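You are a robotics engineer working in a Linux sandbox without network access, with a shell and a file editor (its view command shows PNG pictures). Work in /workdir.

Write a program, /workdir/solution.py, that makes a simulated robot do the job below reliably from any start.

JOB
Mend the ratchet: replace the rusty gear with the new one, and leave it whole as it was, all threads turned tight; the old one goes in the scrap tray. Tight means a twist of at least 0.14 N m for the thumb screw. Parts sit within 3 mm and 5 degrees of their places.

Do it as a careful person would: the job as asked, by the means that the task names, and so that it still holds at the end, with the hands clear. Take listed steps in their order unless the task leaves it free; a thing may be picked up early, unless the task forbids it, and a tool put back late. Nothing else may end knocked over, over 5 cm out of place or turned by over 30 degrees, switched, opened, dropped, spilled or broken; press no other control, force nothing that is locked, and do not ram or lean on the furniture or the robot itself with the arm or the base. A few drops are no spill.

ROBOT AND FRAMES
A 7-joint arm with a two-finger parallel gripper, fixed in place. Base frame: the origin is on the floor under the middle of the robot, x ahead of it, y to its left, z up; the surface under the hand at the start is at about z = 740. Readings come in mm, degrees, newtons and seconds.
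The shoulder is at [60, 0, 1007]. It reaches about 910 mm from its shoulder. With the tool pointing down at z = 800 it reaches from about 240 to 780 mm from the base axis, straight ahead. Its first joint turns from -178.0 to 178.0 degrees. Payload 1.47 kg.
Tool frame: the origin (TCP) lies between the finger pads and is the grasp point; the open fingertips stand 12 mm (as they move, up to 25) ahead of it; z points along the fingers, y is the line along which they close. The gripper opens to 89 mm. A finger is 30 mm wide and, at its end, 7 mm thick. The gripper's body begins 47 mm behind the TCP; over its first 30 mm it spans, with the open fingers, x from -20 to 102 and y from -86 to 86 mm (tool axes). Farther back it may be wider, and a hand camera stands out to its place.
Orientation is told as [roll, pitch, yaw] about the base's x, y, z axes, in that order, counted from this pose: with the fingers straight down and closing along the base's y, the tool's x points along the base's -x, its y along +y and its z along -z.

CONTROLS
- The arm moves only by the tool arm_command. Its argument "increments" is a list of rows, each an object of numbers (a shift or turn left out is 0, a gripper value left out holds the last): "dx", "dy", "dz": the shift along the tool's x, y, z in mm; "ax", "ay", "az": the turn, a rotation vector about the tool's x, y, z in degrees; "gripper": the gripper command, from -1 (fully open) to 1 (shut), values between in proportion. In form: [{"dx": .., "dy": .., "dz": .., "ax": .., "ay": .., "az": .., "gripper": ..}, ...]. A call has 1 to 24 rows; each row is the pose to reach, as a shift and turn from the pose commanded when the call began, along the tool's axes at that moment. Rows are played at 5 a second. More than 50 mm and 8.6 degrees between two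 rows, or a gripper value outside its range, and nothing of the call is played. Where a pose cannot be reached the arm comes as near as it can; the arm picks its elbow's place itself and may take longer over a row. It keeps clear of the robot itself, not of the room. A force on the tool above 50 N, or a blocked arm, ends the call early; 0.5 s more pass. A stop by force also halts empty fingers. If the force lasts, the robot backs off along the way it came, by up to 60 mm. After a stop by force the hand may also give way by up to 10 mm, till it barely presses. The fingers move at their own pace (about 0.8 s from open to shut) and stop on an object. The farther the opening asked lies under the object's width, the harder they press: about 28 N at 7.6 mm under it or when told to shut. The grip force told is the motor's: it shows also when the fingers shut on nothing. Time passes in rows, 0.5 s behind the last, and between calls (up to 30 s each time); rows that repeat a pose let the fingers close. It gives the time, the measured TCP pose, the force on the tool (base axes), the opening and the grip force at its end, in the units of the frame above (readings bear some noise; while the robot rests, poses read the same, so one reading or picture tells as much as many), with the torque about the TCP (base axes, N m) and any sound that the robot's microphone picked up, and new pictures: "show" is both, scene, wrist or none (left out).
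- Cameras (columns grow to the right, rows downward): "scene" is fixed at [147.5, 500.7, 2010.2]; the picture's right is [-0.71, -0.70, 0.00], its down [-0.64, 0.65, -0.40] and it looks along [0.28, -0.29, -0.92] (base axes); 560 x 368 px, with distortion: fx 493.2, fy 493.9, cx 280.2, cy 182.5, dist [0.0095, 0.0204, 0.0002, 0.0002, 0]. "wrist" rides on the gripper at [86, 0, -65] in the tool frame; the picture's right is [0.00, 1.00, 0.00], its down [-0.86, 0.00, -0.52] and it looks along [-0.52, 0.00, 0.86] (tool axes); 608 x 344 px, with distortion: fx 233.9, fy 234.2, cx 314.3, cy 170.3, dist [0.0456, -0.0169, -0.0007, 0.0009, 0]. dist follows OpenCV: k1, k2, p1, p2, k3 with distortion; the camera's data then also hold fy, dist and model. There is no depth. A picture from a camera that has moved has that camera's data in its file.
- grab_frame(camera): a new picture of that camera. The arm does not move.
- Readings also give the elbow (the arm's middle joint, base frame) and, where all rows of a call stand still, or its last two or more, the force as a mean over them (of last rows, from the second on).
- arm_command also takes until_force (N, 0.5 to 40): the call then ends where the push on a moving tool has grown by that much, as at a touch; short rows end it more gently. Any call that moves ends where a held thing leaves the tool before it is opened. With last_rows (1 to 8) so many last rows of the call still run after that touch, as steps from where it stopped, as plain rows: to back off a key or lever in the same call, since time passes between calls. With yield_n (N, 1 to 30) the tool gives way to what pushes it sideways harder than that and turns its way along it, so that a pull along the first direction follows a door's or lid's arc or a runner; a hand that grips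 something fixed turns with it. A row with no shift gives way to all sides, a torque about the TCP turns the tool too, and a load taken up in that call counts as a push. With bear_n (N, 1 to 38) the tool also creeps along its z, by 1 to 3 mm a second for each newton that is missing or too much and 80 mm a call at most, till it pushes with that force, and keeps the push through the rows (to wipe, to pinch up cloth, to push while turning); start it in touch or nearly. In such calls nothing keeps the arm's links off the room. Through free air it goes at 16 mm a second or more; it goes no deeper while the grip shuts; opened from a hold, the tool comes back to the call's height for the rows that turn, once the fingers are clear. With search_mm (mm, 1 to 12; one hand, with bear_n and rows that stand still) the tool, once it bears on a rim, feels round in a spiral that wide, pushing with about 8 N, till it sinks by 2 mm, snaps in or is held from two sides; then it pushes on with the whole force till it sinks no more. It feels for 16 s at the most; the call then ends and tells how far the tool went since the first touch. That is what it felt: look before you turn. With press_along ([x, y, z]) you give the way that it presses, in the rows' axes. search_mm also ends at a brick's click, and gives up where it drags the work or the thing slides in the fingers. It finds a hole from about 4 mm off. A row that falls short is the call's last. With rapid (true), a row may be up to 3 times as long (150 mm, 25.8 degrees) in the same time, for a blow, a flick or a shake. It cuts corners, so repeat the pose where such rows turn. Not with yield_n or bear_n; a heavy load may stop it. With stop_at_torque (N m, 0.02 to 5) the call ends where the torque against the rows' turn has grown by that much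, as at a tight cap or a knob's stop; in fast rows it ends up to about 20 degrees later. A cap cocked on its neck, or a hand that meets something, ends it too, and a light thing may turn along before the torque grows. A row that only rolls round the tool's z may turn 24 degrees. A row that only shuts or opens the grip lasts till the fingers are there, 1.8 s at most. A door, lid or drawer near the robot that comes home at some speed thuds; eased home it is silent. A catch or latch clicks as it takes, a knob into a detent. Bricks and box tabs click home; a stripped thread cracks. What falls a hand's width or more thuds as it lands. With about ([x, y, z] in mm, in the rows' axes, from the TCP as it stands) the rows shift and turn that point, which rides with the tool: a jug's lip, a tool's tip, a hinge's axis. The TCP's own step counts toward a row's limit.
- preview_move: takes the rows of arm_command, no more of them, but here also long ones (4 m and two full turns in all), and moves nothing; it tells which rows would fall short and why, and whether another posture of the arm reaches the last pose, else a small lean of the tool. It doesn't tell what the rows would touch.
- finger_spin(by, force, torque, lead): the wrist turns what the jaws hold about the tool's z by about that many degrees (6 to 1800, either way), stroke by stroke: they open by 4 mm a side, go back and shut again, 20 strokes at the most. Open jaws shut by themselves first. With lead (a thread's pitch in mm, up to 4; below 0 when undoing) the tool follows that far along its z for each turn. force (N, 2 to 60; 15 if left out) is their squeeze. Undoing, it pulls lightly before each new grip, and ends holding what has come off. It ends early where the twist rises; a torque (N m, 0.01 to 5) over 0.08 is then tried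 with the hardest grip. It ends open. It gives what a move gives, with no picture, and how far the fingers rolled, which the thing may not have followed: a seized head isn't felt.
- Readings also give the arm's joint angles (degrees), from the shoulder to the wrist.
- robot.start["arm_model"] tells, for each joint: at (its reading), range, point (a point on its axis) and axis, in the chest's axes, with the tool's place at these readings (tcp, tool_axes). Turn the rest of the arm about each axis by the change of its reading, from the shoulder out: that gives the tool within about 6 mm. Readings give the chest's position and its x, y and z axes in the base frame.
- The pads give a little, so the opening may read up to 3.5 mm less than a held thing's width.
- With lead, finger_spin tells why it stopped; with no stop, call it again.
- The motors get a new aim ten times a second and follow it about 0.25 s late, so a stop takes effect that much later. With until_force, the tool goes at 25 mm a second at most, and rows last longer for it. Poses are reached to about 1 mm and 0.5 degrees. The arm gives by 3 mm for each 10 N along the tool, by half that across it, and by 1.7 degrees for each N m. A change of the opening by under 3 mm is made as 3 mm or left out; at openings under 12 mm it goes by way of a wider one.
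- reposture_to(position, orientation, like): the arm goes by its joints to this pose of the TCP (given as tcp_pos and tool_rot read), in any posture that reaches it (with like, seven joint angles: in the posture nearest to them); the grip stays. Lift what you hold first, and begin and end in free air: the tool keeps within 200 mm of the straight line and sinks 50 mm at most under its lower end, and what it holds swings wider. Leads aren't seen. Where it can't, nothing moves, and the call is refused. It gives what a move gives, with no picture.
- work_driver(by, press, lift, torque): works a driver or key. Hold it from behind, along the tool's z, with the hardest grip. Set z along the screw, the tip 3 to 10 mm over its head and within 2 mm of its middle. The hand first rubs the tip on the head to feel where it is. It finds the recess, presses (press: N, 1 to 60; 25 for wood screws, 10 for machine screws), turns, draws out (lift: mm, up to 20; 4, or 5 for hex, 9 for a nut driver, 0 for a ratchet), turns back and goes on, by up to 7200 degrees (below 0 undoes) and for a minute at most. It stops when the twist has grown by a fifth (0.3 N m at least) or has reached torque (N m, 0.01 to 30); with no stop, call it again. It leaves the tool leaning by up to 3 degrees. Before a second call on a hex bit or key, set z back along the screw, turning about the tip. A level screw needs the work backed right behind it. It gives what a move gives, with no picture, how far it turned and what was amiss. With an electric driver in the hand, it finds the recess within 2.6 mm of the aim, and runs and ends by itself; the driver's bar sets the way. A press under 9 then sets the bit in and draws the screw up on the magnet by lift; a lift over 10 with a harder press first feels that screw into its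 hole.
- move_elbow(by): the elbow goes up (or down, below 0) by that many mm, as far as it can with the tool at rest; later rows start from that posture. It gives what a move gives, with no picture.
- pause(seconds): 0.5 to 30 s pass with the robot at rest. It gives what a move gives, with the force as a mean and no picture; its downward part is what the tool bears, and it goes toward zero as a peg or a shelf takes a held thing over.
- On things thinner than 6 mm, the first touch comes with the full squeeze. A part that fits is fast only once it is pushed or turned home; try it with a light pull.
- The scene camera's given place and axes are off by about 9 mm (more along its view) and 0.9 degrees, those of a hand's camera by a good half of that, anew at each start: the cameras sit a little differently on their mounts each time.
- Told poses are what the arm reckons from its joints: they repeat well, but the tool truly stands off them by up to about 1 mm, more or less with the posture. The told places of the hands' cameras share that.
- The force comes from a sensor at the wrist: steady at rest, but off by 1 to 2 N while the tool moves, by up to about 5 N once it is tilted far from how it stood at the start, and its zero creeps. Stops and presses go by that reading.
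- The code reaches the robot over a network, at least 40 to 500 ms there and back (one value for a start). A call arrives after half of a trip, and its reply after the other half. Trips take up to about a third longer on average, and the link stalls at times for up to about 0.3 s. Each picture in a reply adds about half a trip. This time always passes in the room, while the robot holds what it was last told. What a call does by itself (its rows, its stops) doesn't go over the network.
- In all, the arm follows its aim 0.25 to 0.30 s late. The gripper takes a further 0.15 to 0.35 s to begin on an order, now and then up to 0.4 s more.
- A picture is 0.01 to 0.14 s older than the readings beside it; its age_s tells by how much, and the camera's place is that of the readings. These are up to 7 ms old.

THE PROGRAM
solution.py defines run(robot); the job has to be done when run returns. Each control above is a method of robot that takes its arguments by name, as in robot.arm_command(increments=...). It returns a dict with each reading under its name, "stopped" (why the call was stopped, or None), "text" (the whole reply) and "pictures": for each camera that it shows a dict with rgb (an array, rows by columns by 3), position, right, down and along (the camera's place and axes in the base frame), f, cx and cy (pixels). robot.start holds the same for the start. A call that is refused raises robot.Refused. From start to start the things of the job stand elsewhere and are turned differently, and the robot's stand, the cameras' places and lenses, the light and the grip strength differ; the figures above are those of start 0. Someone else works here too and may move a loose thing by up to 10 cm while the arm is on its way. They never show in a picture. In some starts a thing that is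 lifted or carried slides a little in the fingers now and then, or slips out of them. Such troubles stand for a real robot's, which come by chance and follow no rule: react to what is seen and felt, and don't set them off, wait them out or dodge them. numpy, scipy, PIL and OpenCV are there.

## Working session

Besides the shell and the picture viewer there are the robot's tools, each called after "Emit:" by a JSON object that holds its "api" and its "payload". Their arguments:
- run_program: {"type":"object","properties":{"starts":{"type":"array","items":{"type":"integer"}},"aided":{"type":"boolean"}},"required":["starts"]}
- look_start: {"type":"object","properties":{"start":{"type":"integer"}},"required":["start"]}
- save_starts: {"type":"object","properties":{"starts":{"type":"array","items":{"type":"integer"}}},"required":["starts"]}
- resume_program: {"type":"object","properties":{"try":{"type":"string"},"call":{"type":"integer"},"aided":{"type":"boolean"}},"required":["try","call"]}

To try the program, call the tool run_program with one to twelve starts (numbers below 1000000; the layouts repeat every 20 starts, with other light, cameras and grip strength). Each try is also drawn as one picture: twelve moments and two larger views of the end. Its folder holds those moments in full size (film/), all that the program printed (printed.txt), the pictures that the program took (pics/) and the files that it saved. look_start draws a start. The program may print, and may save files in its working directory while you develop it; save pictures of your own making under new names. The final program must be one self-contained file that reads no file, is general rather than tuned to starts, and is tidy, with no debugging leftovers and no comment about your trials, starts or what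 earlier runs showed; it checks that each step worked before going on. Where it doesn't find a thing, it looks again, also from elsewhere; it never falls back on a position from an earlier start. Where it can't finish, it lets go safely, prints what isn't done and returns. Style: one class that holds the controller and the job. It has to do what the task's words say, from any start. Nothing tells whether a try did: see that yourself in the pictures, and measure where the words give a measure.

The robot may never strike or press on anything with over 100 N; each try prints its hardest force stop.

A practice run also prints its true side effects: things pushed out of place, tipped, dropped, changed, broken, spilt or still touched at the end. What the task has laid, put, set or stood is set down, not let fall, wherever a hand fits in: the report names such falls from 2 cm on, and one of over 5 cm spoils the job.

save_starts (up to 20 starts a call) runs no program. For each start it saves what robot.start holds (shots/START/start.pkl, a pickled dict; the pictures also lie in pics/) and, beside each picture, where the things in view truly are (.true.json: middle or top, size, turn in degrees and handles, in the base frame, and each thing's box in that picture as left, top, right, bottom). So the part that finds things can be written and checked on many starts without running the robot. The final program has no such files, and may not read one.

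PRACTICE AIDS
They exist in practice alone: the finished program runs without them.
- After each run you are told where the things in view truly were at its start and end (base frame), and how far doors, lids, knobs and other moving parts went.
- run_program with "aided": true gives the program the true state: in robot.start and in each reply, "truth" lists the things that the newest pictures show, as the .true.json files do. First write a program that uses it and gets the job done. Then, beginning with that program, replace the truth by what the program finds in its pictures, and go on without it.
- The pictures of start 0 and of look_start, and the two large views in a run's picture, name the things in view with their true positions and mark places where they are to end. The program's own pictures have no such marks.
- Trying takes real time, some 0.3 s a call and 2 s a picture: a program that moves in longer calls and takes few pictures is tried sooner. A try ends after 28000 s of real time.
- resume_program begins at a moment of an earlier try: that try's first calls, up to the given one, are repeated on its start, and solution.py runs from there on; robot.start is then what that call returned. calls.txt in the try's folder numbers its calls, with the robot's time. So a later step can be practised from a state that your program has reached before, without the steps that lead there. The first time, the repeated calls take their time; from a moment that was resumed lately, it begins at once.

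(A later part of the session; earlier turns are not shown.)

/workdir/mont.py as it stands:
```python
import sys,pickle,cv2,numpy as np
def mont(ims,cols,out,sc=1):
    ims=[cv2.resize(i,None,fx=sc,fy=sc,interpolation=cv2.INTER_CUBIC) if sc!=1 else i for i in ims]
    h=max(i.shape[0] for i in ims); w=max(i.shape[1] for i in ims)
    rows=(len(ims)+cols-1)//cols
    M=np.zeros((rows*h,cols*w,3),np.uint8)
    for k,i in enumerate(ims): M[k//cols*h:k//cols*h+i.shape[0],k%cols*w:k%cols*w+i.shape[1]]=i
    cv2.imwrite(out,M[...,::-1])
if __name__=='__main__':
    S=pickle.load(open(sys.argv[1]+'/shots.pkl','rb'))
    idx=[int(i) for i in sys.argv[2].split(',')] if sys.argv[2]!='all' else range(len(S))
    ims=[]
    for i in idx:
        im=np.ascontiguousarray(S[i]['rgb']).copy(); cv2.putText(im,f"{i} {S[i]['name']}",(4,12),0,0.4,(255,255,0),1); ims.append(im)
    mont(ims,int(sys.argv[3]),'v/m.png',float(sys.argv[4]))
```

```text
truly, at the start (base frame, mm): new gear middle [616.0, 75.0, 767.0], turned 131.0 degrees; cover plate middle [730.0, -67.0, 785.0], turned -90.0 degrees; thumb screw middle [730.0, -18.0, 791.0], turned -90.0 degrees; thumb screw middle [730.0, -112.0, 791.0], turned -90.0 degrees; rusty gear middle [730.0, -60.0, 786.0], turned -90.0 degrees; scrap tray top [780.0, 140.0, 744.0], turned -90.0 degrees; scrap tray middle [780.0, 140.0, 752.0], turned -90.0 degrees; ratchet body middle [730.0, -233.0, 765.0], turned -90.0 degrees
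truly, at the end (base frame, mm): new gear middle [616.0, 75.0, 767.0], turned 131.0 degrees; cover plate middle [730.0, -67.0, 785.0], turned -90.0 degrees; thumb screw middle [730.0, -18.0, 791.0], turned -90.0 degrees; thumb screw middle [730.0, -112.0, 791.0], turned -90.0 degrees; rusty gear middle [730.0, -60.0, 786.0], turned -90.0 degrees; scrap tray top [780.0, 140.0, 744.0], turned -90.0 degrees; scrap tray middle [780.0, 140.0, 752.0], turned -90.0 degrees; ratchet body middle [730.0, -233.0, 765.0], turned -90.0 degrees; yellow t-shirt middle [773.0, 380.0, 772.0], its own corners (two of the hem, then the upper outer ends) [[694.0, 375.0, 741.0], [766.0, 384.0, 741.0], [822.0, 281.0, 741.0], [718.0, 456.0, 741.0]], the middle of its top edge [856.0, 357.0, 745.0], 20% lying open; ratchet leaflet middle [952.0, -210.0, 873.0], turned -87.0 degrees
0.4, 77.7, 82.9] stop None
survey2 t 8.2 p [630.1, -160.1, 980.0] r [-0.1, 0.0, 90.1] F [0.1, -0.3, -0.1] T [0.04, 0.01, 0.0] w 88.8 0.2 j [-12.0, 23.7, -4.6, 83.6, 1.9, 72.6, 73.1] stop None
holder t 10.5 p [609.8, -260.0, 879.9] r [-0.1, 0.0, 90.1] F [0.0, -0.5, 0.2] T [0.08, 0.0, -0.01] w 88.8 0.0 j [-19.8, 31.3, -7.0, 88.8, 4.2, 60.0, 62.1] stop None
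holder t 12.5 p [610.2, -240.2, 815.0] r [-0.1, 0.0, 90.1] F [0.4, -0.1, 0.1] T [0.0, 0.06, -0.01] w 88.8 0.1 j [-18.2, 34.8, -6.6, 94.6, 4.8, 50.7, 63.3] stop None
holder t 16.5 p [590.4, -260.3, 839.8] r [0.2, 0.2, -179.9] F [0.2, 0.0, 0.2] T [0.0, 0.02, -0.01] w 88.8 0.2 j [-33.3, 30.9, 8.6, 96.7, -5.6, 52.5, -22.7] stop None
holder t 20.5 p [610.5, -280.3, 814.9] r [0.0, 0.0, -89.9] F [-0.2, 0.2, 0.0] T [-0.03, -0.02, -0.02] w 88.8 0.0 j [-46.3, 40.8, 24.9, 88.5, -19.6, 55.1, -105.5] stop None
holder t 22.5 p [610.2, -259.8, 880.2] r [0.0, 0.0, -89.9] F [0.2, -0.1, -0.2] T [0.01, 0.04, -0.01] w 88.8 0.0 j [-46.1, 34.1, 26.9, 88.1, -16.8, 61.8, -105.3] stop None
head t 25.1 p [730.2, -99.6, 879.8] r [0.0, 0.0, -89.9] F [0.0, 0.1, 0.3] T [-0.02, 0.01, -0.01] w 88.8 0.0 j [-22.5, 50.5, 25.6, 60.5, -20.4, 73.1, -89.4] stop None
head t 27.2 p [729.9, -129.8, 850.2] r [0.0, 0.0, -89.9] F [0.3, 0.2, 0.5] T [-0.03, 0.03, -0.01] w 88.8 0.1 j [-24.6, 53.0, 24.7, 60.8, -20.8, 70.2, -91.8] stop None
head t 31.2 p [730.0, -59.9, 859.6] r [-0.1, 0.0, -179.7] F [-0.2, 0.0, -0.3] T [0.01, -0.03, -0.01] w 88.8 0.0 j [-12.3, 47.8, 11.9, 65.4, -9.5, 67.7, -0.9] stop None
head t 35.2 p [730.0, 0.2, 850.3] r [0.0, 0.0, 89.9] F [-0.1, 0.1, -0.1] T [-0.02, -0.01, -0.01] w 88.8 0.1 j [2.8, 47.1, -4.6, 67.4, 3.7, 65.6, 88.3] stop None
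head t 37.1 p [729.7, -39.7, 880.5] r [0.0, 0.0, 90.0] F [0.2, 0.2, 0.1] T [-0.05, 0.02, -0.01] w 88.8 0.0 j [-0.3, 45.9, -5.1, 64.6, 4.0, 69.7, 84.8] stop None
head t 39.2 p [730.1, -112.2, 849.9] r [0.0, -0.1, 90.0] F [0.1, 0.0, 0.1] T [-0.01, 0.02, -0.02] w 88.8 0.0 j [-6.1, 49.9, -5.8, 62.8, 4.9, 67.6, 78.3] stop None
gear t 42.1 p [615.6, 135.4, 899.5] r [0.0, 0.0, 90.0] F [0.0, 0.1, 0.2] T [-0.02, 0.01, 0.0] w 88.8 0.0 j [14.6, 22.9, -1.0, 98.1, 0.5, 58.9, 103.4] stop None
gear t 44.1 p [616.0, 135.2, 849.9] r [0.0, 0.0, 90.0] F [0.4, 0.2, 0.2] T [-0.03, 0.05, -0.01] w 88.8 0.0 j [14.6, 26.6, -1.1, 101.3, 0.7, 52.1, 103.3] stop None
gear t 46.0 p [616.3, 75.0, 849.3] r [0.0, 0.0, 90.0] F [0.1, -0.1, 0.1] T [0.02, 0.0, -0.01] w 88.8 0.0 j [10.1, 24.7, -2.7, 104.3, 1.5, 51.0, 96.7] stop None

start 6: the program ran to its end; ended at 36 s after 33 calls; force stops 0; side effects: none; picture: runs/005_start6/film.png
truly, at the start (base frame, mm): new gear middle [519.0, 190.0, 767.0], turned 131.0 degrees; cover plate middle [630.0, 33.0, 785.0], turned -90.0 degrees; thumb screw middle [630.0, 82.0, 791.0], turned -90.0 degrees; thumb screw middle [630.0, -12.0, 791.0], turned -90.0 degrees; rusty gear middle [630.0, 40.0, 786.0], turned -90.0 degrees; scrap tray top [680.0, 240.0, 744.0], turned -90.0 degrees; ratchet body middle [630.0, -133.0, 765.0], turned -90.0 degrees
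truly, at the end (base frame, mm): new gear middle [519.0, 190.0, 767.0], turned 131.0 degrees; cover plate middle [630.0, 33.0, 785.0], turned -90.0 degrees; thumb screw middle [630.0, 82.0, 791.0], turned -90.0 degrees; thumb screw middle [630.0, -12.0, 791.0], turned -90.0 degrees; rusty gear middle [630.0, 40.0, 786.0], turned -90.0 degrees; scrap tray top [680.0, 240.0, 744.0], turned -90.0 degrees; scrap tray middle [680.0, 240.0, 752.0], turned -90.0 degrees; ratchet body middle [630.0, -133.0, 765.0], turned -90.0 degrees; yellow t-shirt middle [673.0, 480.0, 772.0], its own corners (two of the hem, then the upper outer ends) [[594.0, 475.0, 741.0], [666.0, 484.0, 741.0], [722.0, 381.0, 741.0], [618.0, 556.0, 741.0]], the middle of its top edge [756.0, 457.0, 745.0], 20% lying open; ratchet leaflet middle [876.0, -54.0, 873.0], turned -91.0 degrees
.1, 95.6] stop None
survey2 t 4.8 p [530.0, -59.8, 980.1] r [0.0, 0.0, 89.8] F [0.0, 0.0, -0.1] T [0.01, 0.01, 0.0] w 88.9 0.1 j [-1.5, 0.4, -5.8, 114.4, 0.0, 65.3, 82.9] stop None
holder t 6.7 p [509.8, -159.6, 880.0] r [0.0, 0.0, 89.8] F [0.2, -0.1, 0.0] T [0.01, 0.04, -0.01] w 88.9 0.0 j [-8.3, 7.7, -11.5, 123.0, 2.0, 49.5, 69.1] stop None
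holder t 8.1 p [509.8, -139.2, 815.2] r [0.0, 0.0, 89.8] F [-0.1, 0.3, 0.0] T [-0.05, 0.0, -0.01] w 88.9 0.1 j [-7.1, 13.7, -10.2, 127.6, 3.8, 39.0, 70.2] stop None
holder t 11.6 p [490.6, -159.2, 840.3] r [0.0, 0.0, -179.7] F [-0.1, 0.2, 0.2] T [-0.03, -0.01, -0.01] w 88.9 0.2 j [-17.7, 8.6, -2.6, 129.2, 0.5, 42.2, -21.0] stop None
holder t 15.1 p [511.1, -179.5, 815.2] r [-0.2, -0.1, -90.2] F [-0.1, 0.0, 0.2] T [0.0, -0.01, 0.0] w 88.9 0.1 j [-27.7, 15.9, 6.2, 124.2, -2.9, 40.1, -109.4] stop None
holder t 16.6 p [510.4, -159.0, 880.0] r [0.2, 0.0, -89.8] F [0.0, -0.1, -0.1] T [0.01, 0.01, -0.01] w 88.9 0.0 j [-26.8, 7.6, 7.5, 123.1, -1.2, 49.2, -108.8] stop None
head t 18.8 p [629.9, 0.7, 880.7] r [0.0, 0.0, -89.8] F [0.0, 0.2, -0.1] T [-0.03, 0.02, -0.01] w 88.9 0.2 j [-11.5, 24.4, 13.4, 100.0, -6.6, 56.4, -85.8] stop None
head t 20.3 p [630.2, -29.2, 850.1] r [0.0, 0.0, -89.8] F [0.1, -0.1, -0.4] T [0.0, 0.03, 0.0] w 88.9 0.1 j [-13.6, 26.9, 12.3, 101.5, -7.0, 52.3, -88.6] stop None
head t 23.8 p [629.5, 40.8, 860.2] r [-0.1, 0.1, -179.9] F [0.4, 0.3, -0.1] T [-0.05, 0.07, -0.01] w 88.9 0.0 j [4.7, 25.5, -0.7, 101.2, 0.5, 53.2, 3.6] stop None
head t 27.2 p [629.9, 100.3, 850.8] r [-0.1, -0.2, 90.1] F [-0.3, 0.1, -0.1] T [-0.02, -0.04, 0.0] w 88.9 0.2 j [22.0, 28.4, -14.2, 99.4, 8.6, 53.2, 94.3] stop None
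head t 28.7 p [630.3, 60.5, 880.3] r [-0.1, -0.2, 90.2] F [0.1, -0.2, -0.2] T [0.03, 0.02, -0.01] w 88.9 0.0 j [19.3, 25.2, -15.5, 99.1, 8.1, 56.7, 90.6] stop None
head t 30.1 p [629.9, -11.4, 850.0] r [-0.1, -0.2, 90.2] F [0.2, 0.2, 0.1] T [-0.02, 0.04, 0.0] w 88.9 0.2 j [13.3, 27.1, -16.7, 101.8, 9.8, 52.4, 82.2] stop None
gear t 32.8 p [518.6, 250.3, 900.9] r [-0.1, -0.2, 90.2] F [0.0, -0.2, 0.0] T [0.02, 0.01, -0.01] w 88.9 0.0 j [36.6, 13.8, -8.6, 111.1, 2.7, 55.1, 116.5] stop None
gear t 34.3 p [518.5, 250.4, 850.5] r [-0.1, -0.2, 90.2] F [0.2, 0.0, 0.2] T [-0.01, 0.03, 0.01] w 88.9 0.1 j [36.3, 18.0, -8.2, 114.3, 3.6, 47.7, 115.9] stop None
gear t 35.8 p [518.2, 190.6, 850.8] r [-0.1, -0.2, 90.2] F [-0.2, 0.1, -0.1] T [-0.02, -0.02, -0.01] w 88.9 0.2 j [32.4, 13.7, -10.2, 120.5, 3.6, 45.9, 109.8] stop None

start 8: the program ran to its end; ended at 35 s after 33 calls; force stops 0; side effects: none; picture: runs/005_start8/film.png
truly, at the start (base frame, mm): new gear middle [617.0, 196.0, 767.0], turned -112.0 degrees; cover plate middle [680.0, 33.0, 785.0], turned -90.0 degrees; thumb screw middle [680.0, 82.0, 791.0], turned -90.0 degrees; thumb screw middle [680.0, -12.0, 791.0], turned -90.0 degrees; rusty gear middle [680.0, 40.0, 786.0], turned -90.0 degrees; scrap tray top [730.0, 240.0, 744.0], turned -90.0 degrees
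truly, at the end (base frame, mm): new gear middle [617.0, 196.0, 767.0], turned -112.0 degrees; cover plate middle [680.0, 33.0, 785.0], turned -90.0 degrees; thumb screw middle [680.0, 82.0, 791.0], turned -90.0 degrees; thumb screw middle [680.0, -12.0, 791.0], turned -90.0 degrees; rusty gear middle [680.0, 40.0, 786.0], turned -90.0 degrees; scrap tray top [730.0, 240.0, 744.0], turned -90.0 degrees; scrap tray middle [730.0, 240.0, 752.0], turned -90.0 degrees; ratchet leaflet middle [910.0, 76.0, 873.0], turned -87.0 degrees; yellow t-shirt middle [723.0, 480.0, 772.0], its own corners (two of the hem, then the upper outer ends) [[644.0, 475.0, 741.0], [716.0, 484.0, 741.0], [772.0, 381.0, 741.0], [668.0, 556.0, 741.0]], the middle of its top edge [806.0, 457.0, 745.0], 20% lying open; ratchet body middle [680.0, -133.0, 765.0], turned -90.0 degrees
.2, 76.3, 94.7] stop None
survey2 t 3.8 p [579.5, -60.2, 980.0] r [-0.2, -0.1, 89.7] F [-0.1, 0.2, 0.1] T [-0.03, -0.03, 0.0] w 88.9 0.1 j [-5.1, 9.6, -1.7, 103.1, 0.4, 67.1, 83.4] stop None
holder t 5.7 p [559.4, -159.8, 879.6] r [-0.2, -0.1, 89.7] F [-0.1, 0.2, 0.0] T [-0.03, -0.01, 0.0] w 88.9 0.1 j [-12.1, 15.7, -6.1, 112.2, 2.3, 52.1, 70.9] stop None
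holder t 7.2 p [559.5, -139.2, 814.6] r [-0.2, -0.1, 89.7] F [-0.1, 0.1, 0.1] T [-0.01, -0.02, 0.0] w 88.9 0.1 j [-7.9, 21.2, -8.1, 116.6, 4.5, 42.4, 71.5] stop None
holder t 10.7 p [539.8, -159.6, 839.6] r [-0.1, 0.3, 179.6] F [0.1, 0.0, -0.2] T [0.0, 0.02, 0.01] w 88.9 0.2 j [-21.8, 16.2, 3.5, 118.9, -1.2, 44.7, -17.2] stop None
holder t 14.1 p [559.9, -179.1, 814.4] r [0.0, 0.2, -90.5] F [-0.2, 0.0, 0.1] T [-0.01, -0.02, 0.0] w 88.9 0.0 j [-34.3, 23.9, 15.5, 113.2, -8.8, 44.1, -103.2] stop None
holder t 15.6 p [558.7, -159.7, 880.0] r [0.0, 0.2, -90.5] F [-0.1, 0.2, 0.0] T [-0.03, -0.01, 0.0] w 88.9 0.0 j [-33.9, 16.4, 17.4, 112.0, -5.9, 52.6, -103.1] stop None
head t 17.7 p [680.3, -0.1, 880.0] r [0.0, 0.3, -90.2] F [-0.2, 0.0, 0.0] T [0.0, -0.02, 0.0] w 88.9 0.0 j [-14.9, 35.1, 19.6, 84.6, -12.3, 62.4, -82.7] stop None
head t 19.1 p [679.9, -30.6, 850.5] r [0.0, 0.3, -90.2] F [-0.2, 0.1, 0.0] T [-0.02, -0.04, 0.01] w 88.9 0.0 j [-17.2, 37.1, 18.6, 86.3, -12.7, 58.6, -85.2] stop None
head t 22.6 p [680.7, 39.6, 860.5] r [-0.2, 0.3, 179.7] F [0.0, 0.0, 0.0] T [0.0, 0.01, 0.01] w 88.9 0.1 j [1.1, 35.1, 3.2, 85.9, -1.9, 58.8, 5.0] stop None
head t 26.1 p [680.6, 99.4, 850.9] r [-0.3, -0.1, 89.7] F [-0.1, 0.2, 0.0] T [-0.04, -0.02, 0.0] w 88.9 0.0 j [18.5, 37.6, -12.4, 84.3, 8.9, 58.7, 94.3] stop None
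head t 27.6 p [680.5, 58.9, 881.1] r [-0.3, -0.1, 89.7] F [-0.1, 0.3, 0.0] T [-0.05, -0.03, 0.0] w 88.9 0.0 j [15.5, 34.7, -13.4, 84.1, 8.7, 61.9, 90.6] stop None
head t 29.0 p [680.2, -12.3, 850.6] r [-0.4, -0.1, 89.8] F [0.0, 0.3, 0.0] T [-0.04, -0.01, 0.01] w 88.9 0.1 j [9.8, 36.2, -14.2, 87.0, 10.0, 57.7, 83.2] stop None
gear t 31.5 p [618.3, 256.0, 901.7] r [-0.3, -0.1, 89.8] F [-0.2, 0.1, 0.1] T [-0.03, -0.02, 0.01] w 88.9 0.0 j [32.4, 31.3, -10.1, 85.5, 5.7, 63.4, 111.5] stop None
gear t 33.0 p [617.9, 255.9, 851.1] r [-0.3, -0.1, 89.8] F [0.1, 0.0, 0.0] T [0.0, 0.01, 0.01] w 88.9 0.0 j [30.5, 34.3, -7.4, 89.1, 4.9, 56.6, 112.0] stop None
gear t 34.5 p [618.2, 196.3, 851.6] r [-0.4, -0.1, 89.7] F [-0.1, 0.1, -0.1] T [-0.01, -0.01, 0.0] w 88.9 0.0 j [26.6, 30.1, -8.6, 96.0, 5.3, 54.0, 106.3] stop None

start 9: the program ran to its end; ended at 41 s after 33 calls; force stops 0; side effects: none; picture: runs/005_start9/film.png
truly, at the start (base frame, mm): new gear middle [507.0, 171.0, 767.0], turned 15.0 degrees; cover plate middle [630.0, 83.0, 785.0], turned -90.0 degrees; thumb screw middle [630.0, 132.0, 791.0], turned -90.0 degrees; thumb screw middle [630.0, 38.0, 791.0], turned -90.0 degrees; rusty gear middle [630.0, 90.0, 786.0], turned -90.0 degrees; scrap tray top [626.0, 225.0, 744.0], turned 5.0 degrees; ratchet body middle [630.0, -83.0, 765.0], turned -90.0 degrees
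truly, at the end (base frame, mm): new gear middle [507.0, 171.0, 767.0], turned 15.0 degrees; cover plate middle [630.0, 83.0, 785.0], turned -90.0 degrees; thumb screw middle [630.0, 132.0, 791.0], turned -90.0 degrees; thumb screw middle [630.0, 38.0, 791.0], turned -90.0 degrees; rusty gear middle [630.0, 90.0, 786.0], turned -90.0 degrees; scrap tray top [626.0, 225.0, 744.0], turned 5.0 degrees; scrap tray middle [626.0, 225.0, 752.0], turned 5.0 degrees; ratchet body middle [630.0, -83.0, 765.0], turned -90.0 degrees; ratchet leaflet middle [860.0, 29.0, 873.0], turned -94.0 degrees; yellow t-shirt middle [673.0, 530.0, 772.0], its own corners (two of the hem, then the upper outer ends) [[594.0, 525.0, 741.0], [666.0, 534.0, 741.0], [722.0, 431.0, 741.0], [618.0, 606.0, 741.0]], the middle of its top edge [756.0, 507.0, 745.0], 20% lying open
 -0.2, 117.3, -0.1, 76.1, 102.9] stop None
survey2 t 7.7 p [529.8, -10.4, 979.9] r [-0.1, 0.1, 90.0] F [0.3, -0.1, 0.1] T [0.02, 0.04, -0.01] w 88.8 0.0 j [6.6, -0.4, -7.9, 115.3, -0.1, 65.0, 88.9] stop None
holder t 9.7 p [509.2, -110.4, 878.9] r [0.0, 0.1, 90.0] F [0.1, -0.1, 0.0] T [0.02, 0.01, 0.0] w 88.8 0.1 j [-0.2, 5.2, -13.8, 126.3, 1.6, 48.6, 75.0] stop None
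holder t 11.3 p [509.1, -89.7, 814.0] r [0.0, 0.0, 90.0] F [-0.1, 0.0, 0.0] T [0.01, -0.02, 0.0] w 88.8 0.1 j [0.9, 11.9, -12.2, 130.5, 4.0, 37.9, 75.8] stop None
holder t 15.0 p [489.4, -109.8, 839.4] r [0.0, -0.1, 179.9] F [0.1, -0.1, -0.1] T [0.02, 0.02, 0.0] w 88.8 0.0 j [-8.5, 6.2, -5.8, 132.6, 1.0, 41.3, -15.0] stop None
holder t 18.6 p [509.9, -130.1, 814.2] r [-0.2, -0.1, -90.1] F [0.1, 0.0, -0.1] T [0.0, 0.0, 0.01] w 88.8 0.0 j [-17.8, 13.3, 1.7, 128.0, -0.9, 38.9, -105.3] stop None
holder t 20.2 p [509.7, -110.6, 879.4] r [-0.2, -0.1, -90.1] F [-0.1, 0.0, 0.0] T [0.0, -0.02, 0.0] w 88.8 0.0 j [-16.4, 5.3, 2.8, 126.0, -0.6, 49.0, -103.2] stop None
head t 22.7 p [629.5, 50.7, 878.8] r [-0.2, -0.1, -90.1] F [0.0, -0.2, 0.0] T [0.02, 0.0, 0.01] w 88.8 0.1 j [-2.9, 24.7, 9.3, 99.3, -4.8, 56.6, -81.7] stop None
head t 24.3 p [629.5, 20.4, 849.2] r [-0.2, -0.1, -90.1] F [0.0, 0.1, 0.0] T [-0.01, -0.01, 0.0] w 88.8 0.1 j [-5.2, 26.7, 8.4, 101.6, -4.9, 52.3, -84.6] stop None
head t 27.9 p [629.3, 90.7, 858.7] r [-0.1, 0.0, -179.7] F [0.1, -0.1, -0.1] T [0.02, 0.01, 0.0] w 88.8 0.1 j [12.7, 26.7, -4.4, 99.5, 2.6, 53.9, 7.0] stop None
head t 31.6 p [629.2, 150.2, 849.0] r [0.2, -0.2, 90.2] F [0.0, -0.1, -0.3] T [0.02, 0.0, 0.0] w 88.8 0.1 j [29.6, 30.9, -17.8, 96.3, 11.4, 54.7, 97.3] stop None
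head t 33.2 p [629.2, 110.3, 879.2] r [0.2, -0.2, 90.2] F [0.2, -0.2, -0.1] T [0.03, 0.02, 0.0] w 88.8 0.1 j [27.1, 27.1, -19.3, 97.0, 10.5, 57.7, 93.9] stop None
head t 34.8 p [628.8, 38.4, 848.9] r [0.2, -0.2, 90.2] F [0.0, -0.1, -0.1] T [0.02, -0.02, 0.0] w 88.8 0.0 j [21.3, 27.9, -20.3, 101.4, 12.0, 53.0, 85.7] stop None
gear t 37.2 p [506.0, 230.5, 899.6] r [0.1, -0.2, 90.2] F [0.1, -0.1, -0.1] T [0.03, 0.01, 0.0] w 88.8 0.1 j [41.3, 10.6, -14.7, 115.9, 3.6, 53.9, 114.4] stop None
gear t 38.8 p [506.1, 230.7, 849.0] r [0.1, -0.2, 90.2] F [0.0, -0.2, -0.1] T [0.03, 0.0, 0.0] w 88.8 0.0 j [40.6, 15.2, -14.0, 119.0, 5.4, 46.4, 113.2] stop None
gear t 40.5 p [506.3, 171.4, 849.3] r [0.1, -0.3, 90.2] F [0.1, 0.0, 0.1] T [0.01, 0.02, 0.0] w 88.8 0.2 j [36.8, 11.2, -16.3, 124.5, 4.8, 44.9, 107.2] stop None

start 11: the program ran to its end; ended at 40 s after 33 calls; force stops 0; side effects: none; picture: runs/005_start11/film.png
truly, at the start (base frame, mm): new gear middle [497.0, 44.0, 767.0], turned -33.0 degrees; cover plate middle [630.0, -17.0, 785.0], turned -90.0 degrees; thumb screw middle [630.0, 32.0, 791.0], turned -90.0 degrees; thumb screw middle [630.0, -62.0, 791.0], turned -90.0 degrees; rusty gear middle [630.0, -10.0, 786.0], turned -90.0 degrees; scrap tray top [680.0, 190.0, 744.0], turned -90.0 degrees; yellow t-shirt middle [673.0, 430.0, 772.0], its own corners (two of the hem, then the upper outer ends) [[594.0, 425.0, 741.0], [666.0, 434.0, 741.0], [722.0, 331.0, 741.0], [618.0, 506.0, 741.0]], the middle of its top edge [756.0, 407.0, 745.0], 20% lying open
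truly, at the end (base frame, mm): new gear middle [497.0, 44.0, 767.0], turned -33.0 degrees; cover plate middle [630.0, -17.0, 785.0], turned -90.0 degrees; thumb screw middle [630.0, 32.0, 791.0], turned -90.0 degrees; thumb screw middle [630.0, -62.0, 791.0], turned -90.0 degrees; rusty gear middle [630.0, -10.0, 786.0], turned -90.0 degrees; scrap tray top [680.0, 190.0, 744.0], turned -90.0 degrees; ratchet body middle [630.0, -183.0, 765.0], turned -90.0 degrees; scrap tray middle [680.0, 190.0, 752.0], turned -90.0 degrees; ratchet leaflet middle [854.0, -151.0, 873.0], turned -94.0 degrees; yellow t-shirt middle [673.0, 430.0, 772.0], its own corners (two of the hem, then the upper outer ends) [[594.0, 425.0, 741.0], [666.0, 434.0, 741.0], [722.0, 331.0, 741.0], [618.0, 506.0, 741.0]], the middle of its top edge [756.0, 407.0, 745.0], 20% lying open
6.0, 88.6] stop None
survey2 t 7.3 p [529.2, -110.5, 980.1] r [0.1, 0.3, 89.8] F [-0.1, 0.0, -0.2] T [-0.02, -0.01, 0.0] w 88.8 0.0 j [-5.4, 1.9, -7.8, 112.5, 0.0, 65.6, 77.0] stop None
holder t 9.3 p [508.9, -210.8, 880.6] r [0.1, 0.3, 89.8] F [-0.1, -0.2, 0.1] T [0.02, -0.03, 0.0] w 88.8 0.0 j [-12.5, 11.0, -13.1, 118.8, 2.8, 50.5, 63.1] stop None
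holder t 10.9 p [508.7, -190.9, 815.3] r [0.1, 0.3, 89.8] F [-0.1, -0.1, 0.0] T [0.01, -0.02, 0.0] w 88.8 0.1 j [-11.4, 16.4, -11.8, 123.8, 4.6, 40.2, 63.9] stop None
holder t 14.8 p [488.7, -211.1, 841.2] r [0.2, 0.1, 179.8] F [-0.2, -0.2, -0.2] T [0.02, -0.05, 0.0] w 88.8 0.1 j [-23.6, 11.5, -2.6, 125.2, 0.5, 43.1, -26.2] stop None
holder t 18.4 p [508.5, -230.9, 816.0] r [0.0, -0.2, -90.2] F [-0.3, -0.3, -0.2] T [0.04, -0.04, 0.0] w 88.8 0.0 j [-34.9, 18.8, 8.0, 119.9, -4.2, 41.5, -114.0] stop None
holder t 20.0 p [508.8, -210.4, 881.0] r [0.0, -0.2, -90.2] F [0.0, 0.0, 0.0] T [-0.01, -0.01, 0.0] w 88.8 0.1 j [-33.9, 10.8, 9.2, 118.8, -2.5, 50.5, -113.0] stop None
head t 22.2 p [629.3, -50.5, 879.6] r [-0.1, -0.3, -90.2] F [-0.2, -0.4, 0.1] T [0.05, -0.02, 0.0] w 88.8 0.1 j [-19.9, 25.2, 17.4, 99.5, -9.0, 56.7, -88.9] stop None
head t 23.8 p [629.1, -81.4, 850.0] r [0.0, -0.2, -90.3] F [-0.2, -0.1, -0.1] T [0.02, -0.04, 0.0] w 88.8 0.1 j [-21.9, 28.0, 16.1, 100.3, -9.7, 53.0, -91.5] stop None
head t 27.4 p [629.8, -10.6, 860.2] r [0.2, -0.2, 179.8] F [-0.3, -0.4, -0.1] T [0.06, -0.04, 0.01] w 88.8 0.0 j [-3.2, 25.5, 2.6, 101.1, -1.7, 53.6, 0.3] stop None
head t 31.0 p [629.6, 49.4, 849.7] r [0.2, 0.1, 89.9] F [-0.3, -0.1, -0.1] T [-0.01, -0.05, 0.01] w 88.8 0.1 j [14.5, 27.1, -10.9, 101.0, 6.1, 52.7, 91.0] stop None
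head t 32.6 p [629.8, 9.2, 880.0] r [0.2, 0.1, 89.9] F [0.0, -0.3, -0.2] T [0.05, 0.01, 0.0] w 88.8 0.0 j [11.5, 24.4, -12.3, 99.9, 5.9, 56.5, 87.1] stop None
head t 34.2 p [629.2, -63.0, 850.3] r [0.2, 0.1, 90.0] F [-0.1, -0.4, 0.1] T [0.06, 0.0, -0.01] w 88.8 0.0 j [5.5, 27.4, -13.6, 100.8, 7.7, 52.9, 78.7] stop None
gear t 36.6 p [496.4, 103.8, 899.4] r [0.2, 0.1, 90.0] F [-0.3, -0.3, -0.3] T [0.06, -0.04, 0.0] w 88.8 0.0 j [21.3, 0.9, -8.0, 127.6, 0.1, 51.6, 103.3] stop None
gear t 38.2 p [497.0, 103.6, 849.6] r [0.2, 0.1, 89.9] F [-0.1, -0.2, 0.0] T [0.03, -0.01, 0.0] w 88.8 0.1 j [21.0, 6.1, -7.8, 130.7, 1.1, 43.5, 102.6] stop None
gear t 39.9 p [496.3, 43.4, 849.9] r [0.2, 0.1, 89.9] F [-0.2, -0.1, 0.0] T [0.01, -0.02, 0.0] w 88.8 0.0 j [16.7, 4.2, -11.0, 133.0, 1.1, 43.0, 94.9] stop None

start 12: the program ran to its end; ended at 42 s after 33 calls; force stops 0; side effects: none; picture: runs/005_start12/film.png
truly, at the start (base frame, mm): new gear middle [549.0, 211.0, 767.0], turned 146.0 degrees; cover plate middle [630.0, -17.0, 785.0], turned -90.0 degrees; thumb screw middle [630.0, 32.0, 791.0], turned -90.0 degrees; thumb screw middle [630.0, -62.0, 791.0], turned -90.0 degrees; rusty gear middle [630.0, -10.0, 786.0], turned -90.0 degrees; scrap tray top [680.0, 190.0, 744.0], turned -90.0 degrees; scrap tray middle [680.0, 190.0, 752.0], turned -90.0 degrees
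truly, at the end (base frame, mm): new gear middle [549.0, 211.0, 767.0], turned 146.0 degrees; cover plate middle [630.0, -17.0, 785.0], turned -90.0 degrees; thumb screw middle [630.0, 32.0, 791.0], turned -90.0 degrees; thumb screw middle [630.0, -62.0, 791.0], turned -90.0 degrees; rusty gear middle [630.0, -10.0, 786.0], turned -90.0 degrees; scrap tray top [680.0, 190.0, 744.0], turned -90.0 degrees; scrap tray middle [680.0, 190.0, 752.0], turned -90.0 degrees; yellow t-shirt middle [673.0, 430.0, 772.0], its own corners (two of the hem, then the upper outer ends) [[594.0, 425.0, 741.0], [666.0, 434.0, 741.0], [722.0, 331.0, 741.0], [618.0, 506.0, 741.0]], the middle of its top edge [756.0, 407.0, 745.0], 20% lying open; ratchet body middle [630.0, -183.0, 765.0], turned -90.0 degrees
 -0.7, 119.2, 0.0, 76.1, 88.5] stop None
survey2 t 7.6 p [529.4, -110.3, 980.9] r [-0.1, 0.2, 90.2] F [-0.1, 0.0, 0.1] T [0.0, -0.01, 0.0] w 88.8 0.2 j [-5.9, 1.8, -7.4, 112.6, 0.0, 65.5, 76.6] stop None
holder t 9.7 p [509.3, -209.9, 880.8] r [-0.1, 0.2, 90.2] F [0.1, 0.0, 0.1] T [-0.01, 0.02, 0.0] w 88.8 0.0 j [-12.9, 10.9, -12.6, 118.8, 2.8, 50.4, 62.8] stop None
holder t 11.3 p [509.4, -190.2, 816.0] r [0.0, 0.2, 90.2] F [0.1, -0.3, 0.1] T [0.04, 0.02, 0.01] w 88.8 0.0 j [-11.8, 16.3, -11.3, 123.8, 4.6, 40.2, 63.6] stop None
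holder t 15.0 p [489.8, -210.7, 841.0] r [0.0, -0.1, 179.9] F [0.1, -0.2, 0.1] T [0.02, 0.02, 0.0] w 88.8 0.0 j [-23.9, 11.7, -2.2, 124.8, 0.5, 43.6, -26.4] stop None
holder t 18.6 p [509.8, -229.8, 816.0] r [0.0, -0.2, -90.0] F [0.0, -0.1, 0.0] T [0.0, 0.0, 0.0] w 88.8 0.1 j [-35.1, 18.9, 8.4, 119.7, -4.4, 41.6, -113.9] stop None
holder t 20.3 p [509.4, -209.7, 880.8] r [0.0, -0.2, -90.0] F [0.1, -0.1, 0.3] T [0.01, 0.01, 0.0] w 88.8 0.0 j [-34.2, 10.8, 9.6, 118.7, -2.6, 50.5, -113.0] stop None
head t 22.8 p [629.2, -50.2, 880.1] r [0.0, -0.2, -90.0] F [0.1, 0.1, -0.1] T [-0.03, 0.01, -0.01] w 88.8 0.0 j [-17.9, 24.9, 15.1, 99.5, -7.8, 56.6, -89.9] stop None
head t 24.4 p [630.1, -79.9, 850.3] r [0.0, -0.2, -90.0] F [-0.2, 0.0, -0.1] T [0.0, -0.02, 0.0] w 88.8 0.1 j [-21.5, 28.1, 15.8, 100.1, -9.5, 53.1, -91.7] stop None
head t 28.1 p [630.0, -10.4, 860.6] r [0.1, 0.0, -179.9] F [0.1, -0.3, -0.1] T [0.04, 0.02, 0.0] w 88.8 0.0 j [-3.1, 25.3, 2.4, 101.3, -1.4, 53.4, -0.2] stop None
head t 31.8 p [630.0, 49.4, 850.1] r [-0.1, 0.1, 90.1] F [0.3, -0.3, 0.0] T [0.04, 0.04, 0.0] w 88.8 0.1 j [14.6, 27.0, -11.2, 101.3, 6.3, 52.3, 90.7] stop None
head t 33.4 p [629.8, 9.8, 880.3] r [-0.1, 0.1, 90.2] F [0.1, -0.2, -0.1] T [0.02, 0.02, 0.0] w 88.8 0.1 j [11.8, 24.3, -12.5, 100.1, 6.0, 56.2, 86.9] stop None
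head t 35.1 p [629.8, -62.5, 850.1] r [-0.1, 0.1, 90.2] F [0.0, 0.0, 0.0] T [0.0, 0.0, 0.0] w 88.8 0.1 j [5.7, 27.4, -13.8, 101.0, 7.8, 52.5, 78.5] stop None
gear t 38.1 p [549.0, 271.0, 899.2] r [-0.1, 0.2, 90.0] F [0.1, -0.2, 0.2] T [0.02, 0.02, 0.0] w 88.8 0.1 j [33.2, 20.6, -4.7, 101.7, 1.6, 57.8, 117.9] stop None
gear t 39.8 p [548.3, 270.5, 849.8] r [-0.1, 0.2, 90.0] F [0.3, -0.2, 0.3] T [0.02, 0.04, 0.01] w 88.8 0.0 j [33.1, 24.2, -4.5, 105.0, 2.1, 50.9, 117.6] stop None
gear t 41.5 p [549.1, 210.9, 849.7] r [-0.1, 0.2, 90.0] F [0.2, -0.2, -0.1] T [0.01, 0.03, 0.0] w 88.8 0.2 j [29.1, 19.8, -6.1, 111.7, 2.5, 48.6, 111.6] stop None

start 15: the program ran to its end; ended at 59 s after 33 calls; force stops 0; side effects: none; picture: runs/005_start15/film.png
truly, at the start (base frame, mm): new gear middle [527.0, 282.0, 767.0], turned -63.0 degrees; cover plate middle [680.0, 83.0, 785.0], turned -90.0 degrees; thumb screw middle [680.0, 132.0, 791.0], turned -90.0 degrees; thumb screw middle [680.0, 38.0, 791.0], turned -90.0 degrees; rusty gear middle [680.0, 90.0, 786.0], turned -90.0 degrees; scrap tray top [707.0, 254.0, 744.0], turned -116.0 degrees
truly, at the end (base frame, mm): new gear middle [527.0, 282.0, 767.0], turned -63.0 degrees; cover plate middle [680.0, 83.0, 785.0], turned -90.0 degrees; thumb screw middle [680.0, 132.0, 791.0], turned -90.0 degrees; thumb screw middle [680.0, 38.0, 791.0], turned -90.0 degrees; rusty gear middle [680.0, 90.0, 786.0], turned -90.0 degrees; scrap tray top [707.0, 254.0, 744.0], turned -116.0 degrees; scrap tray middle [707.0, 254.0, 752.0], turned -116.0 degrees; yellow t-shirt middle [723.0, 530.0, 772.0], its own corners (two of the hem, then the upper outer ends) [[644.0, 525.0, 741.0], [716.0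, 534.0, 741.0], [772.0, 431.0, 741.0], [668.0, 606.0, 741.0]], the middle of its top edge [806.0, 507.0, 745.0], 20% lying open; ratchet body middle [680.0, -83.0, 765.0], turned -90.0 degrees
, -3.8, -2.6, 107.5, -0.1, 76.5, 101.2] stop None
survey2 t 9.2 p [579.3, -9.4, 980.3] r [-0.2, 0.2, 89.9] F [0.1, -0.1, -0.3] T [0.02, 0.02, 0.0] w 88.8 0.0 j [7.0, 8.9, -8.6, 104.0, 1.2, 66.9, 88.2] stop None
holder t 12.2 p [559.5, -109.6, 880.5] r [-0.2, 0.2, 89.9] F [0.3, 0.4, -0.1] T [-0.06, 0.04, 0.0] w 88.8 0.0 j [-0.2, 13.6, -12.8, 115.3, 3.6, 51.2, 75.2] stop None
holder t 14.9 p [560.3, -90.3, 815.8] r [-0.2, 0.2, 89.9] F [-0.2, 0.0, -0.1] T [0.0, -0.02, 0.0] w 88.8 0.1 j [-2.2, 19.4, -8.2, 119.1, 3.8, 41.5, 77.2] stop None
holder t 19.6 p [539.8, -110.3, 840.8] r [0.1, 0.2, 180.0] F [-0.1, -0.3, 0.1] T [0.05, 0.0, 0.01] w 88.8 0.2 j [-15.4, 13.9, 2.6, 122.0, -1.0, 43.9, -12.2] stop None
holder t 24.4 p [560.0, -130.7, 816.0] r [0.2, 0.0, -90.0] F [-0.2, 0.1, 0.0] T [0.0, -0.02, 0.0] w 88.8 0.0 j [-27.8, 21.1, 13.8, 117.0, -7.2, 42.6, -99.6] stop None
holder t 27.1 p [559.9, -109.4, 880.9] r [0.2, 0.0, -90.1] F [0.0, 0.0, 0.1] T [0.0, 0.0, 0.0] w 88.8 0.0 j [-27.0, 13.8, 15.5, 115.1, -4.6, 51.5, -99.0] stop None
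head t 30.6 p [680.4, 50.0, 880.1] r [0.1, 0.0, -90.1] F [-0.3, -0.1, 0.1] T [0.01, -0.04, 0.01] w 88.8 0.1 j [-8.8, 35.2, 17.9, 84.1, -11.6, 62.4, -78.6] stop None
head t 33.3 p [680.3, 19.3, 850.7] r [0.1, 0.0, -90.1] F [0.1, 0.2, 0.1] T [-0.03, 0.02, 0.0] w 88.8 0.1 j [-11.3, 36.7, 17.0, 86.6, -11.9, 58.3, -81.1] stop None
head t 38.1 p [680.2, 90.1, 860.5] r [0.0, 0.1, 179.9] F [0.2, 0.0, -0.1] T [0.01, 0.03, 0.0] w 88.8 0.1 j [7.0, 36.2, 1.7, 84.0, -1.2, 59.8, 9.1] stop None
head t 42.8 p [680.7, 150.0, 850.8] r [-0.1, 0.2, 89.9] F [-0.1, 0.3, -0.3] T [-0.04, -0.02, 0.0] w 88.8 0.0 j [23.7, 40.2, -13.9, 80.2, 9.9, 60.7, 98.3] stop None
head t 45.6 p [680.2, 110.0, 880.8] r [-0.1, 0.2, 89.9] F [0.0, 0.2, 0.1] T [-0.02, 0.0, 0.0] w 88.8 0.1 j [21.0, 36.5, -14.9, 81.4, 9.5, 63.3, 94.8] stop None
head t 48.4 p [680.4, 37.5, 850.3] r [-0.1, 0.2, 89.9] F [-0.1, 0.0, -0.3] T [0.0, -0.01, 0.0] w 88.8 0.2 j [15.5, 36.8, -15.6, 86.2, 10.6, 58.4, 87.4] stop None
gear t 52.4 p [527.6, 342.4, 900.0] r [-0.1, 0.3, 89.9] F [0.1, -0.3, 0.1] T [0.06, 0.01, 0.0] w 88.8 0.0 j [44.3, 24.7, -9.5, 95.8, 4.2, 60.0, 123.6] stop None
gear t 55.1 p [527.6, 342.5, 850.0] r [-0.1, 0.3, 89.9] F [-0.1, -0.4, -0.2] T [0.06, -0.02, 0.01] w 88.8 0.0 j [44.0, 28.3, -9.0, 99.0, 5.0, 53.2, 123.2] stop None
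gear t 57.7 p [528.0, 281.7, 849.9] r [-0.1, 0.2, 89.9] F [-0.1, 0.0, -0.3] T [0.01, 0.0, 0.01] w 88.8 0.0 j [40.7, 22.4, -10.5, 108.1, 4.9, 49.9, 117.9] stop None

start 16: the program ran to its end; ended at 38 s after 33 calls; force stops 0; side effects: none; picture: runs/005_start16/film.png
truly, at the start (base frame, mm): new gear middle [729.0, 158.0, 767.0], turned -12.0 degrees; cover plate middle [630.0, 83.0, 785.0], turned -90.0 degrees; thumb screw middle [630.0, 132.0, 791.0], turned -90.0 degrees; thumb screw middle [630.0, 38.0, 791.0], turned -90.0 degrees; rusty gear middle [630.0, 90.0, 786.0], turned -90.0 degrees; scrap tray top [637.0, 273.0, 744.0], turned -178.0 degrees; ratchet body middle [630.0, -83.0, 765.0], turned -90.0 degrees
truly, at the end (base frame, mm): new gear middle [729.0, 158.0, 767.0], turned -12.0 degrees; cover plate middle [630.0, 83.0, 785.0], turned -90.0 degrees; thumb screw middle [630.0, 132.0, 791.0], turned -90.0 degrees; rusty gear middle [630.0, 90.0, 786.0], turned -90.0 degrees; scrap tray top [637.0, 273.0, 744.0], turned -178.0 degrees; ratchet leaflet middle [882.0, 113.0, 873.0], turned -90.0 degrees; scrap tray middle [637.0, 273.0, 752.0], turned -178.0 degrees; ratchet body middle [630.0, -83.0, 765.0], turned -90.0 degrees; yellow t-shirt middle [673.0, 530.0, 772.0], its own corners (two of the hem, then the upper outer ends) [[594.0, 525.0, 741.0], [666.0, 534.0, 741.0], [722.0, 431.0, 741.0], [618.0, 606.0, 741.0]], the middle of its top edge [756.0, 507.0, 745.0], 20% lying open
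03.1] stop None
survey2 t 7.7 p [529.9, -10.5, 980.2] r [0.1, 0.1, 90.0] F [-0.6, -0.1, -0.1] T [0.01, -0.08, 0.01] w 88.8 0.0 j [7.8, -0.3, -9.0, 115.1, -0.1, 65.3, 88.8] stop None
holder t 9.6 p [510.0, -109.8, 880.4] r [0.1, 0.1, 90.0] F [0.0, 0.2, 0.0] T [-0.04, 0.0, 0.01] w 88.8 0.3 j [0.9, 5.3, -14.8, 126.0, 1.7, 49.0, 75.0] stop None
holder t 11.0 p [510.0, -89.8, 815.4] r [0.1, 0.0, 90.0] F [0.0, -0.1, 0.1] T [0.02, 0.01, -0.01] w 88.8 0.0 j [1.9, 11.9, -13.2, 130.1, 4.2, 38.4, 75.7] stop None
holder t 14.5 p [490.8, -109.8, 839.9] r [-0.2, 0.1, -180.0] F [0.1, 0.0, -0.1] T [0.01, 0.02, -0.01] w 88.8 0.1 j [-7.7, 6.2, -6.7, 132.4, 1.4, 41.3, -15.5] stop None
holder t 17.9 p [510.0, -129.5, 815.3] r [-0.1, 0.2, -89.8] F [0.1, 0.1, -0.2] T [-0.01, 0.01, 0.0] w 88.8 0.0 j [-17.0, 13.1, 0.9, 128.0, -0.1, 39.0, -106.2] stop None
holder t 19.4 p [510.6, -109.5, 880.8] r [0.1, 0.1, -89.8] F [-0.3, -0.1, 0.1] T [0.02, -0.04, 0.0] w 88.8 0.1 j [-15.6, 5.1, 2.0, 125.9, -0.1, 48.9, -103.8] stop None
head t 21.6 p [629.6, 50.7, 880.4] r [0.0, 0.1, -89.8] F [-0.2, 0.1, -0.3] T [-0.03, -0.02, -0.01] w 88.8 0.1 j [-2.3, 24.4, 8.5, 99.6, -4.1, 56.3, -82.4] stop None
head t 23.1 p [629.7, 20.5, 850.5] r [0.0, 0.1, -89.8] F [0.2, 0.1, -0.1] T [-0.02, 0.03, 0.0] w 88.8 0.0 j [-4.7, 26.4, 7.7, 101.8, -4.2, 52.1, -85.4] stop None
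head t 26.5 p [629.8, 90.2, 860.8] r [-0.2, 0.3, -179.7] F [0.0, 0.1, -0.2] T [-0.02, -0.01, -0.01] w 88.8 0.0 j [13.3, 26.4, -5.1, 99.7, 3.0, 53.7, 6.7] stop None
head t 30.0 p [629.7, 150.7, 850.9] r [-0.2, -0.2, 90.1] F [0.0, -0.2, -0.5] T [0.03, -0.02, 0.0] w 88.8 0.1 j [30.2, 30.8, -18.5, 96.4, 11.7, 54.4, 97.3] stop None
head t 31.5 p [629.8, 110.8, 881.3] r [-0.3, -0.2, 90.1] F [-0.3, 0.1, -0.3] T [-0.02, -0.03, 0.01] w 88.8 0.0 j [27.8, 26.9, -20.0, 97.2, 10.7, 57.5, 94.0] stop None
head t 32.9 p [629.7, 38.6, 850.8] r [-0.2, -0.2, 90.1] F [-0.4, 0.1, -0.1] T [-0.02, -0.07, -0.01] w 88.8 0.1 j [22.0, 27.7, -20.9, 101.6, 12.3, 52.7, 85.7] stop None
gear t 35.2 p [728.7, 218.8, 901.2] r [-0.3, -0.2, 90.1] F [0.0, 0.1, 0.0] T [-0.01, -0.01, -0.01] w 88.8 0.0 j [23.7, 58.8, -15.4, 39.6, 13.4, 82.5, 103.8] stop None
gear t 36.6 p [729.0, 218.7, 850.7] r [-0.2, -0.2, 90.1] F [0.0, -0.2, -0.1] T [0.03, 0.0, 0.01] w 88.8 0.0 j [24.9, 58.7, -15.3, 48.1, 13.7, 74.3, 103.0] stop None
gear t 38.1 p [728.5, 158.4, 850.7] r [-0.2, -0.2, 90.1] F [-0.3, 0.0, -0.5] T [0.01, -0.04, 0.0] w 88.8 0.1 j [22.0, 52.7, -16.0, 59.1, 13.7, 69.6, 97.2] stop None

start 19: the program ran to its end; ended at 54 s after 33 calls; force stops 0; side effects: none; picture: runs/005_start19/film.png
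truly, at the start (base frame, mm): new gear middle [426.0, -314.0, 767.0], turned 145.0 degrees; cover plate middle [504.0, -458.0, 785.0], turned -135.0 degrees; thumb screw middle [539.0, -423.0, 791.0], turned -135.0 degrees; thumb screw middle [472.0, -489.0, 791.0], turned -135.0 degrees; rusty gear middle [509.0, -453.0, 786.0], turned -135.0 degrees; scrap tray top [640.0, -339.0, 744.0], turned 83.0 degrees
truly, at the end (base frame, mm): new gear middle [426.0, -314.0, 767.0], turned 145.0 degrees; cover plate middle [504.0, -458.0, 785.0], turned -135.0 degrees; thumb screw middle [539.0, -423.0, 791.0], turned -135.0 degrees; thumb screw middle [472.0, -489.0, 791.0], turned -135.0 degrees; rusty gear middle [509.0, -453.0, 786.0], turned -135.0 degrees; scrap tray top [640.0, -339.0, 744.0], turned 83.0 degrees; scrap tray middle [640.0, -339.0, 752.0], turned 83.0 degrees; ratchet body middle [386.0, -575.0, 765.0], turned -135.0 degrees; ratchet leaflet middle [556.0, -733.0, 873.0], turned -138.0 degrees
.9] stop None
survey2 t 9.0 p [367.4, -452.9, 979.1] r [-0.2, 0.0, 44.8] F [-0.1, 0.3, 0.1] T [-0.04, -0.02, 0.0] w 88.8 0.0 j [-40.5, 14.9, -17.5, 96.9, 4.8, 68.7, 76.1] stop None
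holder t 11.9 p [283.0, -508.9, 879.4] r [-0.2, 0.0, 44.8] F [0.3, 0.0, 0.3] T [-0.01, 0.04, 0.0] w 88.8 0.1 j [-48.5, 22.4, -20.2, 104.1, 9.4, 55.0, 62.5] stop None
holder t 14.3 p [296.8, -494.7, 814.1] r [0.0, -0.1, 44.8] F [0.2, 0.6, 0.4] T [-0.1, 0.03, 0.0] w 88.8 0.1 j [-47.4, 27.2, -18.7, 108.7, 11.9, 46.0, 62.7] stop None
holder t 18.7 p [268.9, -494.1, 839.3] r [-0.1, 0.0, 134.8] F [0.1, 0.2, 0.0] T [-0.03, 0.01, 0.0] w 88.8 0.1 j [-64.0, 21.4, -3.3, 111.1, 1.8, 47.5, -23.2] stop None
holder t 23.1 p [268.7, -522.2, 813.8] r [0.0, 0.3, -135.2] F [0.5, 0.4, 0.3] T [-0.06, 0.07, 0.0] w 88.8 0.0 j [-77.3, 28.6, 10.1, 105.2, -6.2, 46.8, -109.0] stop None
holder t 25.6 p [282.6, -509.2, 879.2] r [0.0, 0.3, -135.3] F [0.1, 0.2, 0.0] T [-0.04, 0.01, 0.0] w 88.8 0.0 j [-76.3, 21.7, 11.0, 103.9, -4.6, 54.9, -108.1] stop None
head t 28.6 p [481.0, -481.2, 879.5] r [0.1, 0.3, -135.3] F [0.3, 0.0, 0.4] T [0.0, 0.05, 0.0] w 88.8 0.0 j [-59.3, 38.7, 14.7, 78.0, -9.8, 64.6, -88.2] stop None
head t 31.0 p [459.4, -502.3, 849.6] r [0.1, 0.3, -135.3] F [0.3, 0.3, 0.2] T [-0.05, 0.05, 0.0] w 88.8 0.0 j [-61.5, 41.0, 13.9, 79.0, -10.0, 61.1, -90.8] stop None
head t 35.5 p [509.2, -453.2, 859.7] r [-0.1, -0.2, 134.8] F [0.4, 0.0, 0.1] T [-0.01, 0.06, -0.01] w 88.8 0.0 j [-43.4, 39.0, -2.6, 79.5, 2.0, 61.7, -1.2] stop None
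head t 39.9 p [551.8, -410.7, 849.0] r [0.1, -0.3, 44.8] F [0.3, -0.1, -0.1] T [0.02, 0.05, 0.0] w 88.8 0.0 j [-27.6, 41.4, -17.3, 79.1, 13.3, 61.6, 87.9] stop None
head t 42.4 p [523.6, -438.7, 879.7] r [0.1, -0.3, 44.9] F [0.9, 0.6, -0.1] T [-0.09, 0.14, 0.0] w 88.8 0.1 j [-30.6, 39.1, -18.4, 77.9, 13.0, 65.1, 84.5] stop None
head t 44.8 p [472.5, -489.6, 849.5] r [0.1, -0.3, 44.8] F [0.1, 0.3, -0.2] T [-0.05, 0.02, 0.0] w 88.8 0.1 j [-36.6, 41.6, -18.9, 79.2, 14.4, 61.8, 77.2] stop None
gear t 48.0 p [468.7, -271.3, 899.4] r [0.1, -0.3, 44.9] F [0.7, 0.2, 0.3] T [-0.04, 0.1, -0.01] w 88.8 0.1 j [-14.7, 8.8, -19.7, 118.5, 4.0, 53.3, 98.5] stop None
gear t 50.5 p [469.1, -271.5, 849.7] r [0.1, -0.3, 44.9] F [0.5, 0.2, 0.4] T [-0.04, 0.07, 0.0] w 88.8 0.0 j [-15.2, 13.6, -19.2, 121.5, 6.6, 45.9, 96.7] stop None
gear t 52.9 p [427.0, -313.4, 849.6] r [0.1, -0.3, 44.9] F [0.6, 0.5, 0.6] T [-0.09, 0.08, 0.0] w 88.8 0.1 j [-19.4, 12.4, -21.8, 123.4, 6.8, 45.4, 89.6] stop None
```

```bash
ls /workdir/runs
```

```text
002_start0
003_start0
004_start0
005_start0
005_start1
005_start11
005_start12
005_start15
005_start16
005_start19
005_start4
005_start5
005_start6
005_start8
005_start9
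```

```bash
cd /workdir; python3 mont.py runs/005_start4 0,2,3,4,5,6,8,9,10,11,12,13,14,15,16 3 1
```

```text
(no output)
```

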